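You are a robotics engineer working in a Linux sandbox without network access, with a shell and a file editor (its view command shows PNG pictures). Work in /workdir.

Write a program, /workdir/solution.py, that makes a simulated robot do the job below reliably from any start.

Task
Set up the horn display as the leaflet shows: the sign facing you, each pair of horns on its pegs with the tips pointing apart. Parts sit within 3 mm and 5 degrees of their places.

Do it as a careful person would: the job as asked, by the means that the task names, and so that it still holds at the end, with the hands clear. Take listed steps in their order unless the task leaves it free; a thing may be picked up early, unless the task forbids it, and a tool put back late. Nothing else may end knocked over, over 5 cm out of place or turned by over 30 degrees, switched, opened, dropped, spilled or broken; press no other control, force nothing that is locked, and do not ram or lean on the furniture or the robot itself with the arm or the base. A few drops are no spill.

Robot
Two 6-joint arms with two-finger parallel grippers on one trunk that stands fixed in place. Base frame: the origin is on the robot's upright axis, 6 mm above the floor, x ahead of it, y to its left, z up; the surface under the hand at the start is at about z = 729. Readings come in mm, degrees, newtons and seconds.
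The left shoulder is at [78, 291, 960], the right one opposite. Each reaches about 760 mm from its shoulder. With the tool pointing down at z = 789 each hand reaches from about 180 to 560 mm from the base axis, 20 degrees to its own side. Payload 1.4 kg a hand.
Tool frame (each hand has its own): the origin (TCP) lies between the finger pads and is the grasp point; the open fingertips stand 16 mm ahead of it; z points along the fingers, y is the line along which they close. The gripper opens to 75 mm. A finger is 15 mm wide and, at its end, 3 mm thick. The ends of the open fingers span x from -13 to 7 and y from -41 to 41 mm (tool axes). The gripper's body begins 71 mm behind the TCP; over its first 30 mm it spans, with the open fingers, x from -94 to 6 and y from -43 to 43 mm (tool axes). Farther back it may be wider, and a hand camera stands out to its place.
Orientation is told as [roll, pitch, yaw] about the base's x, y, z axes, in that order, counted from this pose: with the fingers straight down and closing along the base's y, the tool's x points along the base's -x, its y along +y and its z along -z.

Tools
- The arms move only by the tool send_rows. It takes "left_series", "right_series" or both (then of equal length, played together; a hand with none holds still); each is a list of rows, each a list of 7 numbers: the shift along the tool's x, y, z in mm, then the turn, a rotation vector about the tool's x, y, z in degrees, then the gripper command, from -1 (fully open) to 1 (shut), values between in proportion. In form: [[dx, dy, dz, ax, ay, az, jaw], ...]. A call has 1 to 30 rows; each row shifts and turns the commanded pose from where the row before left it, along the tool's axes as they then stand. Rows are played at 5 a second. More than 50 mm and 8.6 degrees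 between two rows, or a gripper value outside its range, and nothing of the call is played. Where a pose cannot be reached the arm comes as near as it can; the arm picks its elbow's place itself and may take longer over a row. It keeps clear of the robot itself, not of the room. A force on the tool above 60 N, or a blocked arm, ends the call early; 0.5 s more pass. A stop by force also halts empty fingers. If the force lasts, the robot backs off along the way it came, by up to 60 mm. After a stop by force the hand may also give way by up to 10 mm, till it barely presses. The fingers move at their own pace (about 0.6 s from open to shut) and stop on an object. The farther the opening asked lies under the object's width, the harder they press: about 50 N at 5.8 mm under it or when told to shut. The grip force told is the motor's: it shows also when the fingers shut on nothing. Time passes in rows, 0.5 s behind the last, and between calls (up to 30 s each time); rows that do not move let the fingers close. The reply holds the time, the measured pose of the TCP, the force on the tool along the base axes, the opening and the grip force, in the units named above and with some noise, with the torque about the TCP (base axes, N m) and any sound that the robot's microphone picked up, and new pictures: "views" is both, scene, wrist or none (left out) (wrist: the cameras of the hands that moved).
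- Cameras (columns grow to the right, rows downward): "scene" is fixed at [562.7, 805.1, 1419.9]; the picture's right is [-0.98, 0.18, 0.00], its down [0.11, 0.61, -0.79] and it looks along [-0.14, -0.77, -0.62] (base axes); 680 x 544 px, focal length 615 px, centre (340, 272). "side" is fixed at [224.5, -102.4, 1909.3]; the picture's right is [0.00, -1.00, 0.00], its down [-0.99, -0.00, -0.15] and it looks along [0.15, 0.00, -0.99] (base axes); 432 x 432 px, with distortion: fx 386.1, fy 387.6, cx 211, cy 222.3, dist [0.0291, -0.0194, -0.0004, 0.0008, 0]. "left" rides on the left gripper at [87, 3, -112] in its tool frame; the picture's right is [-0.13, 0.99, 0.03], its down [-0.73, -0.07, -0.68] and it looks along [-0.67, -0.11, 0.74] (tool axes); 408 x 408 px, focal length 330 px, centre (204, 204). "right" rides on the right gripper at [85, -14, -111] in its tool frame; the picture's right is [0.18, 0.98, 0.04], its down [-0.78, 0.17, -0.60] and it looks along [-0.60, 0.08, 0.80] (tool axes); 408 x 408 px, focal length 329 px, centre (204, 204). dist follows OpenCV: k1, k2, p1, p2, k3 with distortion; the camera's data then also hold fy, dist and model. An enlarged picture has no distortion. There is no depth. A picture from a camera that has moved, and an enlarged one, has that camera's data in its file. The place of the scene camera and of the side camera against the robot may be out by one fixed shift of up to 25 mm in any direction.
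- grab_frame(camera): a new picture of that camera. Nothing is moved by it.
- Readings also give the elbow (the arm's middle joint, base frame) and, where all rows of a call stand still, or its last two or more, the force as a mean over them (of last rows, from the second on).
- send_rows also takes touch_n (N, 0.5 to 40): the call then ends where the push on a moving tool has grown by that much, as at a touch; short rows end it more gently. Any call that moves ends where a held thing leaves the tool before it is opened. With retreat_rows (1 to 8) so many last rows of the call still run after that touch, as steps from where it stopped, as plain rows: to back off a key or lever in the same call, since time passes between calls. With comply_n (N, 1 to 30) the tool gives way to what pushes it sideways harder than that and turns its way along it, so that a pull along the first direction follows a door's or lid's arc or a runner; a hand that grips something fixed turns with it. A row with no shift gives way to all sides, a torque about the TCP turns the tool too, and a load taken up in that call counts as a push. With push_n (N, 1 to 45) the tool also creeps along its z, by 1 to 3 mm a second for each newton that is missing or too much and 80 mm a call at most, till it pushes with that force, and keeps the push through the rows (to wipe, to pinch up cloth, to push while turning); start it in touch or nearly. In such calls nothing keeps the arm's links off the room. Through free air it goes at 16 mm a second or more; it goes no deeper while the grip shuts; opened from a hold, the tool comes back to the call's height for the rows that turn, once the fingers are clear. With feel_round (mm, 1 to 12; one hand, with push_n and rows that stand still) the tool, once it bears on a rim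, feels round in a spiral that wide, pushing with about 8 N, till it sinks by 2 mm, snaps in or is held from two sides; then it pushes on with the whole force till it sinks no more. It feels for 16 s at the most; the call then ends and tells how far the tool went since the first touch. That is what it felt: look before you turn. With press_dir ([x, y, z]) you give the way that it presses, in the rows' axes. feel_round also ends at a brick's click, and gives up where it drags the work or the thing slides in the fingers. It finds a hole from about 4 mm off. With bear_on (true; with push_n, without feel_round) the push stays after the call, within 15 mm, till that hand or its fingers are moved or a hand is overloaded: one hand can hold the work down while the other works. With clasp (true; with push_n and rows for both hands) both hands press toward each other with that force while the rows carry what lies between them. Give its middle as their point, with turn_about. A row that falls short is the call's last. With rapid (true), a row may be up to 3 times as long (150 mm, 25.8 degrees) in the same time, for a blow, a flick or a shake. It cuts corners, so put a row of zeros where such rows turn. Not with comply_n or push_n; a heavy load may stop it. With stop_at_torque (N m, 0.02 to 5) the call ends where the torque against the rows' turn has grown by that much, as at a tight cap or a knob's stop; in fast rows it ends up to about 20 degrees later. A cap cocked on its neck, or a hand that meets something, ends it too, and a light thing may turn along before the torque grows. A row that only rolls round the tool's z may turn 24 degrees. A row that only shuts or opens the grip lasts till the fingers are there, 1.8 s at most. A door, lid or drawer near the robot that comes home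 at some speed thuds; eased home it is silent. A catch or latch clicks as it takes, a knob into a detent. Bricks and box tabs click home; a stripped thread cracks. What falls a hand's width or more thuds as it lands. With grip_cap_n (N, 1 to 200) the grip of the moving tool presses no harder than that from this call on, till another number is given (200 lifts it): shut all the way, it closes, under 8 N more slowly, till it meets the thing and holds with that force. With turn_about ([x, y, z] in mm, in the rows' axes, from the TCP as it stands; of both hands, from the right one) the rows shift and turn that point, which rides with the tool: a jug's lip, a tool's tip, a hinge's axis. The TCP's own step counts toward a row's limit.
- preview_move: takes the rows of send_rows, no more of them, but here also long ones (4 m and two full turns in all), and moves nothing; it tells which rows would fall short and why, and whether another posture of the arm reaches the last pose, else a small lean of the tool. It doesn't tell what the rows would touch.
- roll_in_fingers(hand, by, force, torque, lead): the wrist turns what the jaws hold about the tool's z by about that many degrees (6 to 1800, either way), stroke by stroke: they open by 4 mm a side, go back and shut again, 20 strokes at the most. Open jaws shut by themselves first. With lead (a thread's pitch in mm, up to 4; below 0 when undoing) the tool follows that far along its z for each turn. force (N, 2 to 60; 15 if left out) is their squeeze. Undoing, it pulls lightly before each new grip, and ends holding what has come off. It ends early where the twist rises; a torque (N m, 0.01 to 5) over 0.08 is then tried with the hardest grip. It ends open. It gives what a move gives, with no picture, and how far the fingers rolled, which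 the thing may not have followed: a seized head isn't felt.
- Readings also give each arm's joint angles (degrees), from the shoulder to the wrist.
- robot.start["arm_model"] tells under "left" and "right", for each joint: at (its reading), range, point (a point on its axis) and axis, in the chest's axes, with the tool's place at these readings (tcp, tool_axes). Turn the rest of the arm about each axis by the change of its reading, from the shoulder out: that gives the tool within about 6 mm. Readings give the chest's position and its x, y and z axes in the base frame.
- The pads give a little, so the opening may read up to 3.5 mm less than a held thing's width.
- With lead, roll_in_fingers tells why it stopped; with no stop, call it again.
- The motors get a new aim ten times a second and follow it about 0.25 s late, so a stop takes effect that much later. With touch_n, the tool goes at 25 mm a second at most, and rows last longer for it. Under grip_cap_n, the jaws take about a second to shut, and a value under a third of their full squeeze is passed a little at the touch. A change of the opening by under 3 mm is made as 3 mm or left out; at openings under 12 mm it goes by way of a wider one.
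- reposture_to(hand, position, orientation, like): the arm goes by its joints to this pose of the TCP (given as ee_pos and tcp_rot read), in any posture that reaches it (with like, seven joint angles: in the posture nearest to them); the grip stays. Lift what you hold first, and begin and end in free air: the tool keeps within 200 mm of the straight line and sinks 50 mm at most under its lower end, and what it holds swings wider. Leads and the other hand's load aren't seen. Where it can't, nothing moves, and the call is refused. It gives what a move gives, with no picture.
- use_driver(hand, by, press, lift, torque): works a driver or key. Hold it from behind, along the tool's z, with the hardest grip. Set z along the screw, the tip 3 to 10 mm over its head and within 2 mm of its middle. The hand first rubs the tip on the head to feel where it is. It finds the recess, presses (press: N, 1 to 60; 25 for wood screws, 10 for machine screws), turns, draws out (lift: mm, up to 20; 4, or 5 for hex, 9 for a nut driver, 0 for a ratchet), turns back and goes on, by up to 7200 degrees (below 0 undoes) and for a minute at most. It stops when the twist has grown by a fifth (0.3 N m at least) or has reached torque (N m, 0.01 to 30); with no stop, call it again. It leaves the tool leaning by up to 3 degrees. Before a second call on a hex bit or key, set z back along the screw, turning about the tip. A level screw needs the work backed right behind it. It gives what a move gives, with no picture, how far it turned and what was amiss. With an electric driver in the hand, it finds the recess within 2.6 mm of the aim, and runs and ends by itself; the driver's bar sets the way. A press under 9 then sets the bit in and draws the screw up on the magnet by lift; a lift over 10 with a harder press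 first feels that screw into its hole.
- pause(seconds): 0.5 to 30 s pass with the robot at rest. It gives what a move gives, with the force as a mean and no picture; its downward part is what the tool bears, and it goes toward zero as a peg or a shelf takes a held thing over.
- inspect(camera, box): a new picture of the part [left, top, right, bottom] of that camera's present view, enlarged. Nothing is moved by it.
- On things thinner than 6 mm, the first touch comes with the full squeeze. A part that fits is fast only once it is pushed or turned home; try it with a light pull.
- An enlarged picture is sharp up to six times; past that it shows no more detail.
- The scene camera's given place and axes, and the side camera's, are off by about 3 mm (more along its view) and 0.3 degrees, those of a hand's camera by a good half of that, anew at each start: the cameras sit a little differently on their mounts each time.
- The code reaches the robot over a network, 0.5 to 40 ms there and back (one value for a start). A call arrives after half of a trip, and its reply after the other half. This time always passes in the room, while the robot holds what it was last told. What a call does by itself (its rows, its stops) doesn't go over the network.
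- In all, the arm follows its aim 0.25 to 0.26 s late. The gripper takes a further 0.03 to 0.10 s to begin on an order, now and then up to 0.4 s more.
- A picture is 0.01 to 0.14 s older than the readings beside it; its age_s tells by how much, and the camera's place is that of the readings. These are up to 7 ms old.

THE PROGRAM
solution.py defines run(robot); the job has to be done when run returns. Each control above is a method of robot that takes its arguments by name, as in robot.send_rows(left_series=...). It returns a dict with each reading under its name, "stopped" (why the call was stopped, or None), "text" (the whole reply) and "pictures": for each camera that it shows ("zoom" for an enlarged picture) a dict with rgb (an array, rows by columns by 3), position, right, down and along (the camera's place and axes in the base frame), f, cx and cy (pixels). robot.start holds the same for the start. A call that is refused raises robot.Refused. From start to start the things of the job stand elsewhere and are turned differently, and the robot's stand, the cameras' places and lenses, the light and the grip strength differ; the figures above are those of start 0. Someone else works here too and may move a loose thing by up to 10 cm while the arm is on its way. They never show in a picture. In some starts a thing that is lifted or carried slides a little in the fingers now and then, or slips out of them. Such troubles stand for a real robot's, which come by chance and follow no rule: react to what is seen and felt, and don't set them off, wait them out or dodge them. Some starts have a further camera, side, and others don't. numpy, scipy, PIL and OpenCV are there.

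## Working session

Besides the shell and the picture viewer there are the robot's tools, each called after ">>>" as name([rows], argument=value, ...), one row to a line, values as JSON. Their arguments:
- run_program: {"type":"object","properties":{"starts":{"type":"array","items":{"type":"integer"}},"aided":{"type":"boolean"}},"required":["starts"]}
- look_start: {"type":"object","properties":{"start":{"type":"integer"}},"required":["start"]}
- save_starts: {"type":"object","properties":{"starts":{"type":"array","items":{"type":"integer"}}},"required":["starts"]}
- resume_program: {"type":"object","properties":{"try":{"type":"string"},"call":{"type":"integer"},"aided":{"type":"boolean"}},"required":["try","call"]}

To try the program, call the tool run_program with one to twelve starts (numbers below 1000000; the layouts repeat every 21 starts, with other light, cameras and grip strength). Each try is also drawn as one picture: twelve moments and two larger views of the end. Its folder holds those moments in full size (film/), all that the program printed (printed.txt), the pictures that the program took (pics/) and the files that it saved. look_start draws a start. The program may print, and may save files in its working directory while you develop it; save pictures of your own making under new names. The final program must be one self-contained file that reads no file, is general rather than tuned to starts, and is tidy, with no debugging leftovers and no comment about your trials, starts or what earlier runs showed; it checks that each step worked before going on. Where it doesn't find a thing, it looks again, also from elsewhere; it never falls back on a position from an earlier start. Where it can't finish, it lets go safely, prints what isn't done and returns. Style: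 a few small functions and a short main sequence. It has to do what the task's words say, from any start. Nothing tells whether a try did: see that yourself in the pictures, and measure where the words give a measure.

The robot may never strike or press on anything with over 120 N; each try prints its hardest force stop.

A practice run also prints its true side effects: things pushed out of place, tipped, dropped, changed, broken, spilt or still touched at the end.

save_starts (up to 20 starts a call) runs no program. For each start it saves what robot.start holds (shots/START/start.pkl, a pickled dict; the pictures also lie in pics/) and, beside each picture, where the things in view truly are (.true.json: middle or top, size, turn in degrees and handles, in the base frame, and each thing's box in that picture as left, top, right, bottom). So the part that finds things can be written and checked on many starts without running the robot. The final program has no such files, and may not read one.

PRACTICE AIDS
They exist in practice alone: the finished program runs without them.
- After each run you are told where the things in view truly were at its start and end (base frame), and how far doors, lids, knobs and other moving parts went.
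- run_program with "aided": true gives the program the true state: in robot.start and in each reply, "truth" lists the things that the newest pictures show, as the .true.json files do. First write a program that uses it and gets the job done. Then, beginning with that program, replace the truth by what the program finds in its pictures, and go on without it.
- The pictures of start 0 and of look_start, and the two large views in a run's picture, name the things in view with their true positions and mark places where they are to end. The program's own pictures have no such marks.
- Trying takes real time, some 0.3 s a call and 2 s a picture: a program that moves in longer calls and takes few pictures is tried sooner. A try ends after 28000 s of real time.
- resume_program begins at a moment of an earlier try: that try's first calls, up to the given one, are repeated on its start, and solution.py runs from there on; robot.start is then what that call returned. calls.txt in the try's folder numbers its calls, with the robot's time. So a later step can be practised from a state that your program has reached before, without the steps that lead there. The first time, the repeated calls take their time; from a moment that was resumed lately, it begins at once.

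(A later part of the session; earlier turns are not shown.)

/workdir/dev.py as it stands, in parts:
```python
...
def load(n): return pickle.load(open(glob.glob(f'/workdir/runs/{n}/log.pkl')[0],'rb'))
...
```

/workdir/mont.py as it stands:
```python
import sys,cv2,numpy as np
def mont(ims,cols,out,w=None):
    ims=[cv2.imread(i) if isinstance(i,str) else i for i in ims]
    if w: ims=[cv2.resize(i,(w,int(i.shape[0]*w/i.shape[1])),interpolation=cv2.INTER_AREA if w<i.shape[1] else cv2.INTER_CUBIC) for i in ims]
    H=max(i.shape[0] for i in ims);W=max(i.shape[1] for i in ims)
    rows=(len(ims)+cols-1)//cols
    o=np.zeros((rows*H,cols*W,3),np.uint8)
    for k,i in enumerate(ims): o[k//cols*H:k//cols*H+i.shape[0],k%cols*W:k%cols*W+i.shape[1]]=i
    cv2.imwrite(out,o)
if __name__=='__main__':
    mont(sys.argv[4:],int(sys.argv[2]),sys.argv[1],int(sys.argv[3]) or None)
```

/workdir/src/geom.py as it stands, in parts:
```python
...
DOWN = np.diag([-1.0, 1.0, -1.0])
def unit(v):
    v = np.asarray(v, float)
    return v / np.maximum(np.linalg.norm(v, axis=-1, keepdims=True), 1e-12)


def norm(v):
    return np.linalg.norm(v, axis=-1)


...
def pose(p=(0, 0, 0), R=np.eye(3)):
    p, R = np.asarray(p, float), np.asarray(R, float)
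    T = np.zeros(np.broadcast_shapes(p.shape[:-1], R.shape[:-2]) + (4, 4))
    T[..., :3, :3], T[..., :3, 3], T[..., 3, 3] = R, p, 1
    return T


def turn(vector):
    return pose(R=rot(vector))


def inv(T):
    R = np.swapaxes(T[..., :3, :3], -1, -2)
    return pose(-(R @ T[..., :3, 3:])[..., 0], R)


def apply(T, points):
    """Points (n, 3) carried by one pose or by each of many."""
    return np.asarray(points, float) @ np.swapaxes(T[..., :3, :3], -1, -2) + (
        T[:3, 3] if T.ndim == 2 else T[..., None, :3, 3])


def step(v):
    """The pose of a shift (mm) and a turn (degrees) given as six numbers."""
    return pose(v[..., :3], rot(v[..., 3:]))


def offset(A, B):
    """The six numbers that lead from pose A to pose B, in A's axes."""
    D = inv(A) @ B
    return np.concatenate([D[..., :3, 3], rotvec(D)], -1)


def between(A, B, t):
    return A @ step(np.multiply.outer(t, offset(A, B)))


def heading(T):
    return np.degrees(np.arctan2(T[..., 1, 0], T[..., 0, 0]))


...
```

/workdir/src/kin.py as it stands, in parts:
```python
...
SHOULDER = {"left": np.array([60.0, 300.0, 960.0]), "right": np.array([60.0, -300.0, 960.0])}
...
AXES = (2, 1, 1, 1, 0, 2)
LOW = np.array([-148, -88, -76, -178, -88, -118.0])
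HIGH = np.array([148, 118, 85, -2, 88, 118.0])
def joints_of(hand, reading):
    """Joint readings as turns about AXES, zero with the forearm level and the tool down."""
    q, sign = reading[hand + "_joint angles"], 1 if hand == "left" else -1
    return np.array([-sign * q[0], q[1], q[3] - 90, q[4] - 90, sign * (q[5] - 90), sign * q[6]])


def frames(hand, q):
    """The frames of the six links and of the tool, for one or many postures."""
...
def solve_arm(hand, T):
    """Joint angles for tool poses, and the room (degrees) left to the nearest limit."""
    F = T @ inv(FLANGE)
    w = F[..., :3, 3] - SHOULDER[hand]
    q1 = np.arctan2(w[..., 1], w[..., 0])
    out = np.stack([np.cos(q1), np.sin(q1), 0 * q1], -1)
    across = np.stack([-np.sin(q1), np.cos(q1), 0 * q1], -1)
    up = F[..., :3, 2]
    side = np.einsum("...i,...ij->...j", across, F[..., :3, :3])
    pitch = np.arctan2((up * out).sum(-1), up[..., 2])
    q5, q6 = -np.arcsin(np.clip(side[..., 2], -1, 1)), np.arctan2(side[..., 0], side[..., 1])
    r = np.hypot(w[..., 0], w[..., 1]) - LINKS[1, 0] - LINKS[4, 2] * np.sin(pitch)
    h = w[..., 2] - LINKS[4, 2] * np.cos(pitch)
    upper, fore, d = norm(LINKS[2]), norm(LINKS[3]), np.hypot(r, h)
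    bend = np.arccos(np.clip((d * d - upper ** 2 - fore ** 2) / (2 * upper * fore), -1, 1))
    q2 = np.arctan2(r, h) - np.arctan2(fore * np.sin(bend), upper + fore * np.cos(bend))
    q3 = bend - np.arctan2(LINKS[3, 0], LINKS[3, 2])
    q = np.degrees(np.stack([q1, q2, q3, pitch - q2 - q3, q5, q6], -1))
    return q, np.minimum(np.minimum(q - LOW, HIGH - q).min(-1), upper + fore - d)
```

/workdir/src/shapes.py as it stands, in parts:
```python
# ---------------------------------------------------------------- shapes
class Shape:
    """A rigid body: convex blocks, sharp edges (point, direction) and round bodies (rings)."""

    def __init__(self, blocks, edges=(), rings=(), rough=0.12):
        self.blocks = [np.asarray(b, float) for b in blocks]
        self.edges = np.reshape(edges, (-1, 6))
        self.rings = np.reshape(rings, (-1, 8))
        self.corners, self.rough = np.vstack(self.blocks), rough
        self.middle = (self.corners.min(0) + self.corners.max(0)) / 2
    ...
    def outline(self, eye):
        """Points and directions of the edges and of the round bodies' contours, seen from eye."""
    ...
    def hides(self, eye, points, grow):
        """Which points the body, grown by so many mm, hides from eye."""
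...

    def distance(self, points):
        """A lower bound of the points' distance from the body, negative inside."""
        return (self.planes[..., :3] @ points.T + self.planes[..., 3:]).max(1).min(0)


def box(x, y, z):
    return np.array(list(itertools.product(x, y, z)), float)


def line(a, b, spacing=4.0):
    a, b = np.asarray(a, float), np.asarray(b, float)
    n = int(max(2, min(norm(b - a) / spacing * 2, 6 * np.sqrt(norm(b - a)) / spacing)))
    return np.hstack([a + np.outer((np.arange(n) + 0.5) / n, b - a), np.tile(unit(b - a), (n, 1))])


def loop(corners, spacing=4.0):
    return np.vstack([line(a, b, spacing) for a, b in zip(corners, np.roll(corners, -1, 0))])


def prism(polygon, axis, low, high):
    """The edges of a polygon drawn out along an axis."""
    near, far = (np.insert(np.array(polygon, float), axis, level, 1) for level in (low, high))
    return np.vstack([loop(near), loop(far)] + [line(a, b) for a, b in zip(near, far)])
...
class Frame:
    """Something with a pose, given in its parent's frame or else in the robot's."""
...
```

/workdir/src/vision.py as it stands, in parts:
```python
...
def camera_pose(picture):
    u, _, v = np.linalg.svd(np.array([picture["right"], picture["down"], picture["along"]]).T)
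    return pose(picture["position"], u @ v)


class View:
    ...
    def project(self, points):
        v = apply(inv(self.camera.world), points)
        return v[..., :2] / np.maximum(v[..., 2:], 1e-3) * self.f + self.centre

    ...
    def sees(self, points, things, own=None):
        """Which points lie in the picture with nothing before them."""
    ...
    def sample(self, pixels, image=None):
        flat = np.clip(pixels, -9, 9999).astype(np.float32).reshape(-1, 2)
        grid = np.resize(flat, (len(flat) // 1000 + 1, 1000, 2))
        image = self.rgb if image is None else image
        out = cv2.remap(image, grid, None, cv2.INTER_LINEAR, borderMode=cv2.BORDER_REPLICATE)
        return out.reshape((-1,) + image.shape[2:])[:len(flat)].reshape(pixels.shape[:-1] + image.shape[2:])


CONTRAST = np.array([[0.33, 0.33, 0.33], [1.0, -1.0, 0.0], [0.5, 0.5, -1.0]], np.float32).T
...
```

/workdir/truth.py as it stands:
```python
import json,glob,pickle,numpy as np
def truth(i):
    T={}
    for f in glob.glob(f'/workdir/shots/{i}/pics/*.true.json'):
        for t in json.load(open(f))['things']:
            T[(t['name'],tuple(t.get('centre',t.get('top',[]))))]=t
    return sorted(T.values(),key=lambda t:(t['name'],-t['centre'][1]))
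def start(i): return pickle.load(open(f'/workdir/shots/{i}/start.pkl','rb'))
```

View /workdir/tmp/b.jpg

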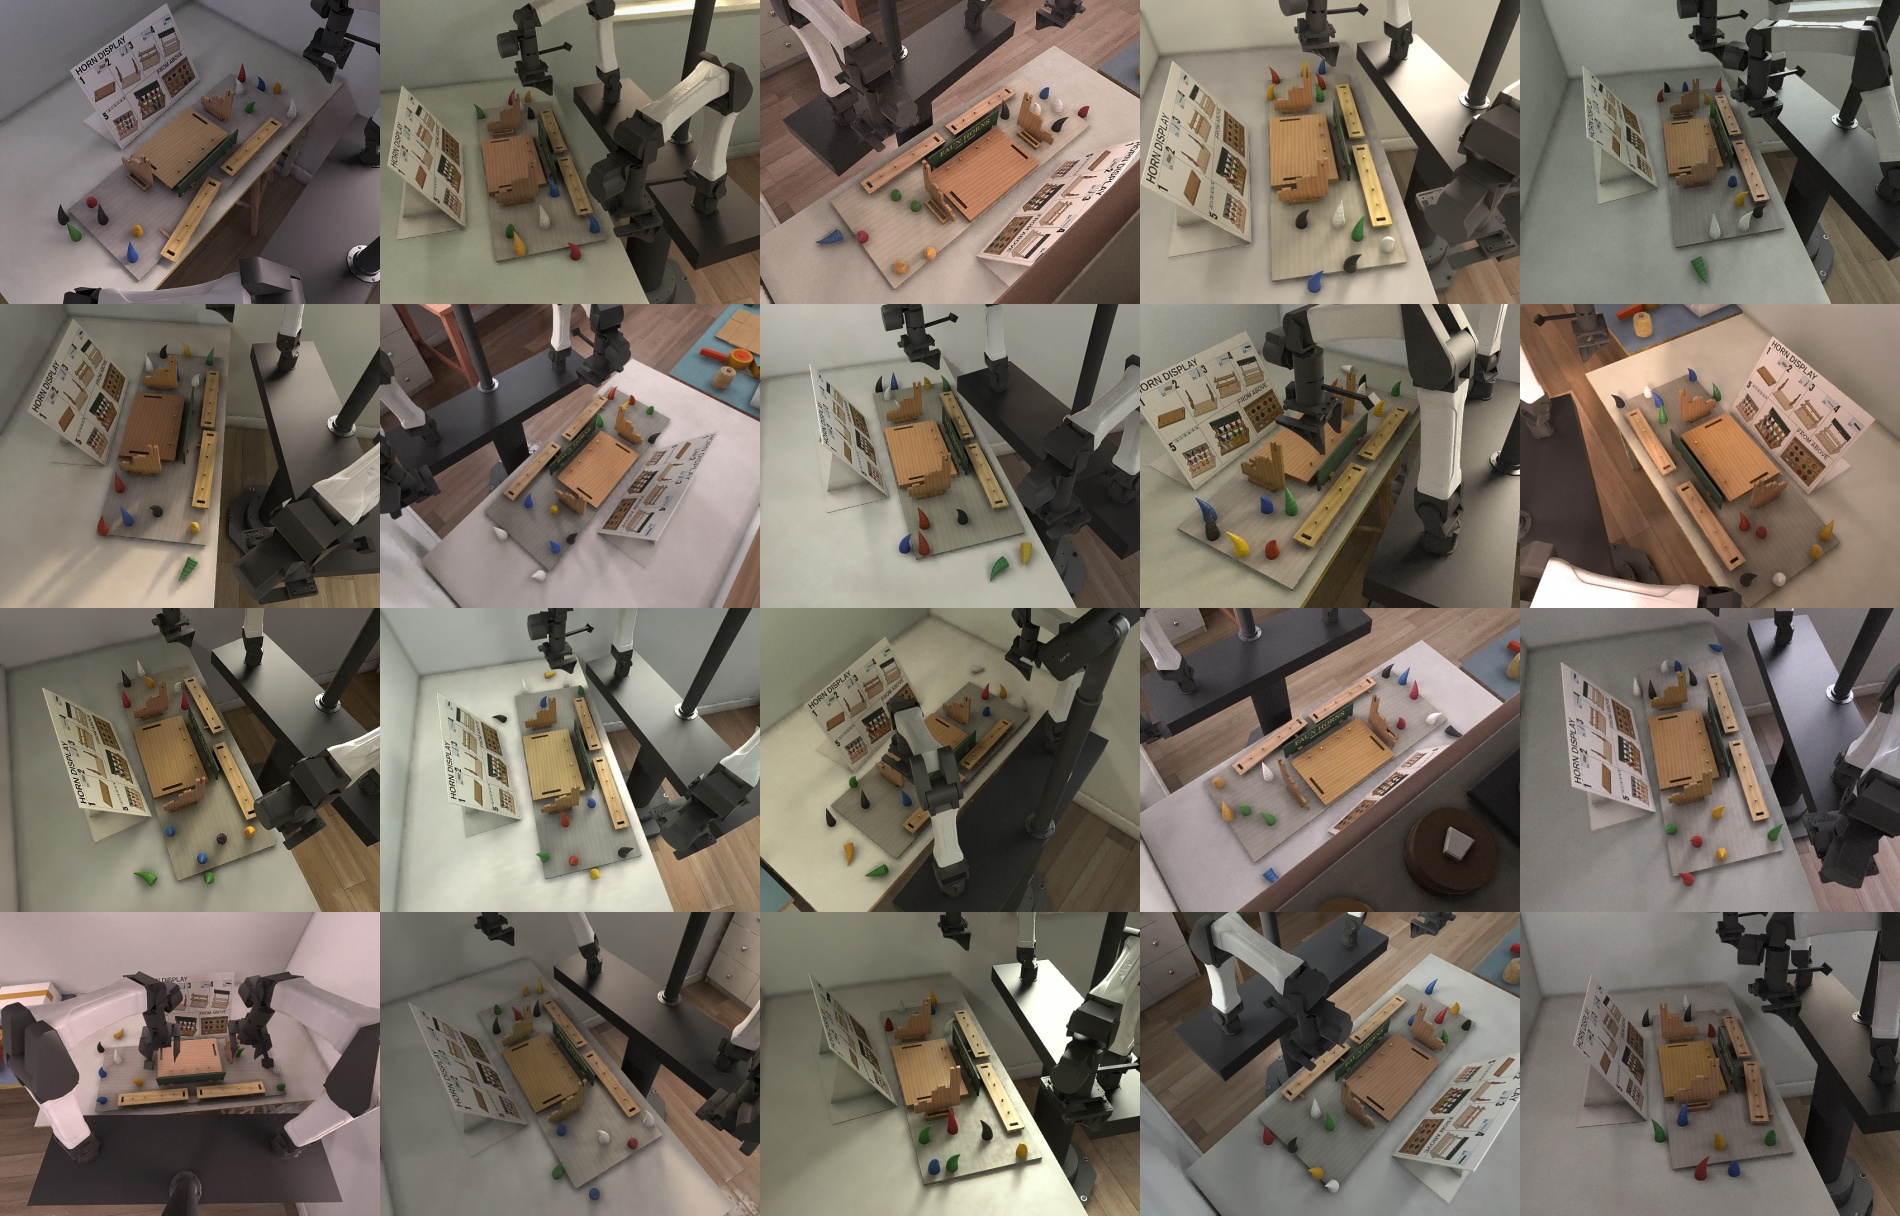

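```bash
cd /workdir && cat > src/hand.py <<'E'

# ---------------------------------------------------------------- the robot's own body
# Levels of a finger along the tool's z: its back edge (x), its inner and its outer face (y).
FINGER = np.array([(13.7, -4.2, 0, 2.9), (0, -19.2, 0.6, 5.3), (-15, -31.6, 1.3, 8.3), (-34, -48.2, 2.3, 16.7),
                   (-44, -68, 2.8, 22), (-54, -94, 3.3, 26), (-72, -94, 3.5, 27)], float)
FINGER_FRONT, FULL_OPEN = 6.5, 75.0
LIMBS = {1: Shape([box((-40, 40), (-42, 42), (0, 300))]), 2: Shape([box((-30, 280), (-42, 42), (20, 95))]),
         3: Shape([box((-35, 100), (-40, 40), (-108, 30))])}
LIMB_BALLS = {1: [(0, 0, z, 55) for z in (150, 210, 270)], 2: [(x, 0, 58, 52) for x in (45, 95, 145, 195, 245)],
              3: [(0, 0, -74, 46), (70, 0, -74, 46), (60, 0, -25, 46)]}
CAMERA_BODY = Shape([box((-13, 13), (-13, 13), (-24, -3))])


@functools.lru_cache(maxsize=None)
def hand_shape(opening):
    blocks, edges = [box((-94, 9), (-46, 46), (-92, -62)), box((-74, -14), (-28, 28), (-200, -90))], []
    for side in (-1, 1):
        levels = [box((back, FINGER_FRONT), side * (opening / 2 + np.array(faces)), [z]) for z, back, *faces in FINGER]
        blocks += [np.vstack(pair) for pair in zip(levels, levels[1:])]
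        edges += [line(a[i], b[i], 2) for a, b in zip(levels[:3], levels[1:]) for i in (0, 3)]
        edges += [line(*levels[0][pair], 2) for pair in ([0, 2], [2, 3])]
    return Shape(blocks, np.vstack(edges), rough=0.3)


def hand_balls(lens):
    """Balls that fill the shut hand: centre, radius, and the way each goes as the jaws open."""
    balls = [(x, y, -77, 21, 0) for x in (-78, -55, -30, -8) for y in (-30, 0, 30)]
    balls += [(-44, 0, z, 36, 0) for z in (-110, -140)] + [(*lens + (6, 0, -7), 22, 0)]
    balls += [(x, lens[1] / 2, -120, 12, 0) for x in (0, 20, 40, 60)]
    for z in (14.4, 9, 3, -4, -12, -21, -32, -44, -57):
        back, inner, outer = (np.interp(-z, -FINGER[:, 0], column) for column in FINGER.T[1:])
        radius = (outer - inner) / 2 + 0.02 * (16 - z)
        for x in np.linspace(back + radius - 2, FINGER_FRONT - radius, int((9 - back) / (4 + radius)) + 1):
            balls += [(x, side * (inner + radius), z, radius, side) for side in (-1, 1)]
    return np.array(balls, float)


def carried(T, balls):
    """Balls (centre, radius) carried by one pose or by each of many."""
    centres = apply(T, balls[..., :3])
    return np.concatenate([centres, np.broadcast_to(balls[..., 3:4], centres.shape[:-1] + (1,))], -1)


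def clearance(balls, obstacles, far=30.0):
    """The least gap, up to far, between each group of balls and the obstacles."""
    flat = balls.reshape(-1, 4).astype(np.float32)
    centres, radii = flat[:, :3].copy(), flat[:, 3].copy()
    squares, gaps = (centres * centres).sum(1), np.full(len(flat), far)
    for obstacle in obstacles:
        W, shape = obstacle.world, obstacle.shape
        middle = apply(W, shape.middle).astype(np.float32)
        near = np.flatnonzero(squares - centres @ (2 * middle) + middle @ middle < (radii + float(shape.radius + far)) ** 2)
        for part in np.array_split(near, len(near) // 4000 + 1) if len(near) else ():
            gaps[part] = np.minimum(gaps[part], shape.distance(apply(inv(W), centres[part])) - radii[part])
    return gaps.reshape(balls.shape[:-1]).min(-1)
E
cat > src/arm.py <<'E'

# ---------------------------------------------------------------- one arm
# How far an arm may differ from its readings: joint zeros, sag, the tool's seat, the shoulder's seat.
FLAW_SIZES = np.array([[2.5] * 6, [0, 0.06, 0.15, 0.4, 0.7, 0], [3, 3, 3, 0.4, 0.4, 0.4], [5, 4, 4, 0.4, 0.6, 0.3]])


def joint_errors(q, flaws):
    a = np.radians(q)
    pitch = a[..., 1:4].sum(-1)
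    wrist = -np.sin(pitch) * (1 + 0.7 * np.cos(a[..., 4]))
    elbow = wrist + 5.5 * np.cos(a[..., 1] + a[..., 2] - 0.25)
    loads = [0 * pitch, elbow + 9 * np.sin(a[..., 1]), elbow, wrist, -0.75 * np.sin(a[..., 4]) * np.cos(pitch), 0 * pitch]
    return flaws[0] + flaws[1] * np.stack(loads, -1)


def shoulder_error(hand, flaws):
    return pose(SHOULDER[hand]) @ step(flaws[3]) @ pose(-SHOULDER[hand])


def true_frames(hand, q, flaws):
    seat = shoulder_error(hand, flaws)
    *links, tool = (seat @ T for T in frames(hand, q + joint_errors(q, flaws)))
    return links + [tool @ step(flaws[2])]


class Arm:
    """An arm with its readings, its measured flaws, its camera and what it holds."""

    def __init__(self, robot, hand):
        self.robot, self.hand, self.held, self.jaw = robot, hand, None, FULL_OPEN
        self.flaws, self.bias = np.zeros((4, 6)), np.eye(4)
        self.read(robot.start)
        self.mount = self.told_mount = inv(self.sensed) @ camera_pose(robot.start["pictures"][hand])
        self.hand_balls = hand_balls(self.mount[:3, 3])
        self.rest = np.array([20 if hand == "left" else -12, -15, 0, 0, 0, 0.0]) - [0, 0, 0, 5, 0, 0]

    def read(self, reply):
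        turned = Rotation.from_euler("xyz", reply[self.hand + "_tcp_rot"], degrees=True).as_matrix()
        self.posture, self.opening = joints_of(self.hand, reply), reply[self.hand + "_grip_width"]
        self.sense(pose(reply[self.hand + "_ee_pos"], turned @ DOWN))

    def sense(self, sensed):
        """Renew the tool's frame from a reading of its pose."""
        self.sensed = sensed
        self.modelled = self.corrected(sensed, self.posture, self.flaws)
        self.tool = Frame(self.modelled @ self.bias, hand_shape(round(self.opening)))
        if self.held:
            self.held.parent = self.tool

    def corrected(self, sensed, q, flaws):
        return sensed @ inv(frames(self.hand, q)[-1]) @ true_frames(self.hand, q, flaws)[-1]

    def reach(self, T):
        """The joint readings at which the tool truly has these poses, and the room to the limits."""
        true, room = solve_arm(self.hand, inv(shoulder_error(self.hand, self.flaws)) @ T
                               @ inv(step(self.flaws[2]) @ self.bias))
        q = true - joint_errors(true - joint_errors(true, self.flaws), self.flaws)
        return q, np.minimum(room, np.minimum(q - LOW, HIGH - q).min(-1))

    def parts(self, q=None):
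        """The arm's bodies, where they are now or in another posture."""
        links = true_frames(self.hand, self.posture if q is None else q, self.flaws)
        tool = self.tool if q is None else Frame(links[-1], self.tool.shape)
        return [tool, Frame(self.mount, CAMERA_BODY, tool)] + [Frame(links[j], shape) for j, shape in LIMBS.items()]

    def opened(self, opening):
        return self.hand_balls[:, :4] + np.multiply.outer(opening / 2, np.outer(self.hand_balls[:, 4], (0, 1, 0, 0)))

    def balls(self, q, opening, load=None):
        """Balls that fill the arm and its load in each posture."""
        links = true_frames(self.hand, q, self.flaws)
        tool = links[-1] @ self.bias
        groups = [carried(tool, self.opened(opening))]
        groups += [carried(links[j], np.array(balls, float)) for j, balls in LIMB_BALLS.items()]
        return np.concatenate(groups + ([carried(tool @ load.T, load.shape.balls)] if load else []), -2)

    def send(self, steps, **options):
        """Play steps of the tool; tells why they were stopped, if so."""
        rows = [[*map(float, row), float(1 - 2 * self.jaw / FULL_OPEN)] for row in steps]
        for first in range(0, len(rows), 30):
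            reply = self.robot.send_rows(**{self.hand + "_series": rows[first:first + 30]}, **options)
            self.read(reply)
            if reply["stopped"]:
                return reply["stopped"]
        return None

    def follow(self, postures, paces):
        """Go through closely spaced postures, at so many mm a row."""
        poses = frames(self.hand, postures)[-1]
        moves = offset(poses[:-1], poses[1:])
        rows = np.max([norm(moves[:, :3]) / paces[1:], norm(moves[:, 3:]) / np.minimum(paces[1:] / 3, 8),
                       abs(np.diff(postures, axis=0)).max(1) / 11], 0)
        clock = np.concatenate([[0], np.cumsum(rows + 1e-6)])
        ticks = np.linspace(0, clock[-1], int(clock[-1]) + 2)
        poses = frames(self.hand, np.column_stack([np.interp(ticks, clock, q) for q in postures.T]))[-1]
        return self.send(offset(poses[:-1], poses[1:]))

    def slide(self, T, pace=15.0, **options):
        """Go straight to a pose nearby, at so many mm a row."""
        here, there = frames(self.hand, self.reach(np.array([self.tool.T, T]))[0])[-1]
        move = offset(here, there)
        rows = int(max(norm(move[:3]) / pace, norm(move[3:]) / min(pace / 3, 8))) + 1
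        poses = between(here, there, np.linspace(0, 1, rows + 1))
        return self.send(offset(poses[:-1], poses[1:]), **options)

    def set_jaw(self, opening, **options):
        self.jaw = min(opening, FULL_OPEN)
        self.send(np.zeros((1, 6)), **options)
E
cat >> src/vision.py <<'E'


# ---------------------------------------------------------------- searching in pictures
def edge_maps(view, scene, level, spread):
    """For eight directions of an edge: how much more clearly than usual one runs near each pixel.

    Pixels where the level is hidden by the scene tell nothing, nor does the picture's rim.
    """
    image = cv2.GaussianBlur(np.log(view.rgb + np.float32(25)) @ CONTRAST, (0, 0), 0.9)
    dy, dx = np.gradient(image, axis=(0, 1))
    xx, xy, yy = (np.einsum("ijk,ijk->ij", a, b) for a, b in ((dx, dx), (dx, dy), (dy, dy)))
    power, angle = xx + yy, np.arctan2(2 * xy, xx - yy)
    strength = power / (power + max(0.012 ** 2, 7 * np.median(power)))
    strength *= power > 0.6 * cv2.dilate(power, np.ones((3, 3)))
    pixels = np.stack(np.meshgrid(*(np.arange(3, size, 6) for size in view.size)), -1)
    rays = view.rays(pixels.reshape(-1, 2))
    depths = (level - view.eye[2]) / np.minimum(rays[:, 2], -0.05)
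    free = view.sees(view.eye + rays * depths[:, None], scene) & (depths < 1.8 * view.f + 200)
    free = cv2.resize(free.reshape(pixels.shape[:2]).astype(np.float32), tuple(view.size))
    free[[0, -1]] = free[:, [0, -1]] = 0
    wide = int(np.clip(round(spread * view.f / np.median(depths)), 1, 12))
    maps = []
    for direction in np.arange(8, dtype=np.float32) * np.float32(np.pi / 4):
        near = strength * np.maximum(np.cos(angle - direction), 0) ** 3
        near = cv2.blur(cv2.dilate(near, np.ones((wide | 1,) * 2)), (wide + 1 | 1,) * 2)
        maps.append((120 * free * (near - cv2.blur(near, (10 * wide + 11,) * 2))).astype(np.int8))
    return np.array(maps), free > 0.5


def score_tile(view, maps, shape, stances, spots):
    """How well the shape's outline meets edges, for each stance at each of some close spots."""
    T = pose(spots.mean(0)) @ stances
    local = shape.sketches[np.argmax(unit(apply(inv(T), [view.eye])[:, 0] - shape.middle) @ SPHERE.T, 1)]
    back = inv(view.camera.world)
    points = apply(back @ T, local[..., :3])
    across = np.cross(points, local[..., 3:] @ np.swapaxes((back @ T)[:, :3, :3], 1, 2))
    direction = np.round(np.arctan2(across[..., 1], across[..., 0]) * 8 / np.pi).astype(np.int32) % 8
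    shifts = ((spots - spots.mean(0)) @ back[:3, :3].T).astype(np.float32)
    x, y, z = (points[..., i, None].astype(np.float32) + shifts[:, i] for i in range(3))
    gain = np.float32(view.f) / np.maximum(z, 1)
    column, row = (np.clip(v * gain + np.float32(c + 0.5), 0, int(n) - 1).astype(np.int32)
                   for v, c, n in zip((x, y), view.centre, view.size))
    hits = maps.take((direction[..., None] * maps.shape[1] + row) * maps.shape[2] + column)
    return hits.sum(1, dtype=np.int16) / (120 * hits.shape[1])


def search(views, shape, stances, tiles, scene=(), spread=4.0, most=8):
    """Poses at which the pictures seem to show the shape, the likeliest first."""
    level = np.mean(tiles[..., 2]) + apply(stances, [shape.middle])[:, 0, 2].mean() + 8
    maps = [edge_maps(view, scene, level, spread) for view in views]
    found = []
    for spots in tiles:
        middles = spots * [1, 1, 0] + level * Z
        shares = [view.sample(view.project(middles), free.view(np.uint8)) for view, (_, free) in zip(views, maps)]
        scores = [score_tile(view, edges, shape, stances, spots)
                  for view, (edges, _), share in zip(views, maps, shares) if share.any() or shape.radius > 60]
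        if scores:
            total = sum(scores) / (np.sum(shares, 0) + 2.0 if shape.radius < 60 else len(views))
            stance, spot = np.unravel_index(total.argmax(), total.shape)
            found.append((total.max(), pose(spots[spot]) @ stances[stance]))
    return [T for _, T in sorted(found, key=lambda pair: -pair[0])[:most]]


def tiling(frame, x, y, pitch):
    """Spots so far apart over a rectangle in a frame, in square tiles of nine by nine."""
    side = 9 * pitch
    axes = [(a + b) / 2 + (np.arange(n) - (n - 1) / 2) * side for a, b in (x, y) for n in [int((b - a) / side) + 1]]
    spots = box(*axes, [0])[:, None] + pitch * box(range(-4, 5), range(-4, 5), [0])
    return apply(frame, spots)


def spun(stances, headings):
    """Each stance turned about the vertical to each heading."""
    return (turn(np.outer(headings, Z))[:, None] @ np.reshape(stances, (-1, 4, 4))).reshape(-1, 4, 4)
E
python - <<'E'
import re
s=open('src/shapes.py').read()
s=s.replace('''    def distance(self, points):
        """A lower bound of the points' distance from the body, negative inside."""
        return (self.planes[..., :3] @ points.T + self.planes[..., 3:]).max(1).min(0)
''','''    def distance(self, points):
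        """A lower bound of the points' distance from the body, negative inside."""
        return (self.planes[..., :3] @ points.T.astype(np.float32) + self.planes[..., 3:]).max(1).min(0)

    @functools.cached_property
    def sketches(self):
        """A fixed number of visible outline points for each direction of SPHERE."""
        sketches = []
        for eye in self.middle + 500 * SPHERE:
            points = self.outline(eye)
            points = points[~self.hides(eye, points[:, :3], -0.05)]
            sketches.append(points[np.linspace(0, len(points) - 1, int(self.radius / 2) + 6).astype(int)])
        return np.array(sketches)

    @functools.cached_property
    def balls(self):
        """Balls (centre, radius) along the body's edges and through its inside."""
        grid = self.middle + box(*[np.arange(-160, 161, 20)] * 3)
        inside = np.column_stack([grid, -self.distance(grid)])
        edges = self.edges[::3, :4] * [1, 1, 1, 0]
        return np.vstack([edges, self.rings[4::3, :4], self.rings[-1:, :4], inside[inside[:, 3] > 0]])
''')
s=s.replace('''class Shape:''','''SPHERE = unit([p for p in itertools.product(np.arange(-3.5, 4), repeat=3) if max(map(abs, p)) > 3])


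class Shape:''')
open('src/shapes.py','w').write(s)
s=open('src/kin.py').read()
s=s.replace('''and the room (degrees) left to the nearest limit''','''and by how many mm the arm could still stretch''').replace("return q, np.minimum(np.minimum(q - LOW, HIGH - q).min(-1), upper + fore - d)","return q, upper + fore - d").replace("-88, -76, -178","-88, -70, -178")
open('src/kin.py','w').write(s)
E
python - <<'E'
import os;os.chdir('/workdir')
from dev import *
d=start(0)
for h in SHOULDER:
    print(joints_of(h,d),[ (j['range']) for j in d['arm_model'][h]['joints']] if 'joints' in d['arm_model'][h] else d['arm_model'][h])
for q in ([20,-15,0,-5,0,0],[20,-10,-5,-8,0,0],[20,0,5,-10,0,0],[20,-25,10,-8,0,0]):
    F=frames('left',np.array(q,float));print(q,[F[j][:3,3] for j in (2,3,6)],apply(F[6],[87,0,-112]))
print(len(hand_balls(np.array([87,0,-112.]))),[len(f().balls) for f in (side_shape,sign_shape,shelf_shape,horn_shape)])
E
```

```text
[-27.2   9.2   0.8 -10.1  -0.3  27.1] {'at': [27.2, 9.16, 0.0, 90.78, 79.93, 89.75, 27.07], 'range': [[-148.0, 173.0], [-88.0, 118.0], [0.0, 0.0], [2.0, 175.0], [-88.0, 88.0], [2.0, 178.0], [-118.0, 118.0]], 'point': [[60.0, 300.0, -40.9], [77.8, 290.8, 0.0], [77.8, 290.8, 0.0], [115.1, 271.6, 260.6], [339.0, 156.6, 277.5], [374.3, 138.5, 203.6], [339.1, 156.3, 168.2]], 'axis': [[0.0, 0.0, -1.0], [0.4571, 0.8894, 0.0], [0.0, 0.0, 0.0], [0.4571, 0.8894, 0.0], [0.4571, 0.8894, 0.0], [0.8894, -0.4571, 0.0023], [0.0, 0.005, 1.0]], 'slides': [False, False, False, False, False, False, False], 'tcp': [295.1, 155.8, 37.2], 'tool_axes': [[-1.0, 0.0023, 0.0], [0.0023, 1.0, -0.005], [0.0, -0.005, -1.0]]}
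[-32.5   4.8  13.7 -18.8  -0.4  32.4] {'at': [-32.53, 4.83, 0.0, 103.67, 71.22, 90.41, -32.37], 'range': [[-148.0, 173.0], [-88.0, 118.0], [0.0, 0.0], [2.0, 175.0], [-88.0, 88.0], [2.0, 178.0], [-118.0, 118.0]], 'point': [[60.0, -300.0, -40.9], [76.9, -310.7, 0.0], [76.9, -310.7, 0.0], [95.6, -322.7, 263.1], [307.5, -457.9, 242.2], [341.1, -479.3, 168.4], [307.8, -458.4, 132.9]], 'axis': [[0.0, 0.0, 1.0], [0.5378, 0.8431, 0.0], [0.0, 0.0, 0.0], [0.5378, 0.8431, 0.0], [0.5378, 0.8431, 0.0], [-0.8431, 0.5378, -0.0049], [0.0002, -0.0087, -1.0]], 'slides': [False, False, False, False, False, False, False], 'tcp': [263.9, -459.4, 1.9], 'tool_axes': [[-1.0, 0.0029, -0.0003], [0.0029, 1.0, -0.0087], [0.0002, -0.0087, -1.0]]}
[20, -15, 0, -5, 0, 0] [array([  14.6,  283.5, 1215. ]), array([ 222.4,  359.1, 1336.4]), array([ 260.8,  373.1, 1095.5])] [ 147.9  332.  1171. ]
[20, -10, -5, -8, 0, 0] [array([  35.7,  291.2, 1220. ]), array([ 243.5,  366.8, 1341.4]), array([ 293.7,  385.1, 1103. ])] [ 177.3  342.7 1172.1]
[20, 0, 5, -10, 0, 0] [array([  78.8,  306.8, 1224. ]), array([ 313.1,  392.1, 1262.4]), array([ 291.5,  384.3, 1019.2])] [ 200.9  351.3 1123.2]
[20, -25, 10, -8, 0, 0] [array([ -26. ,  268.7, 1199.3]), array([ 181.7,  344.3, 1320.6]), array([ 231.9,  362.6, 1082.2])] [ 115.5  320.2 1151.3]
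107 [168, 124, 79, 28]
```

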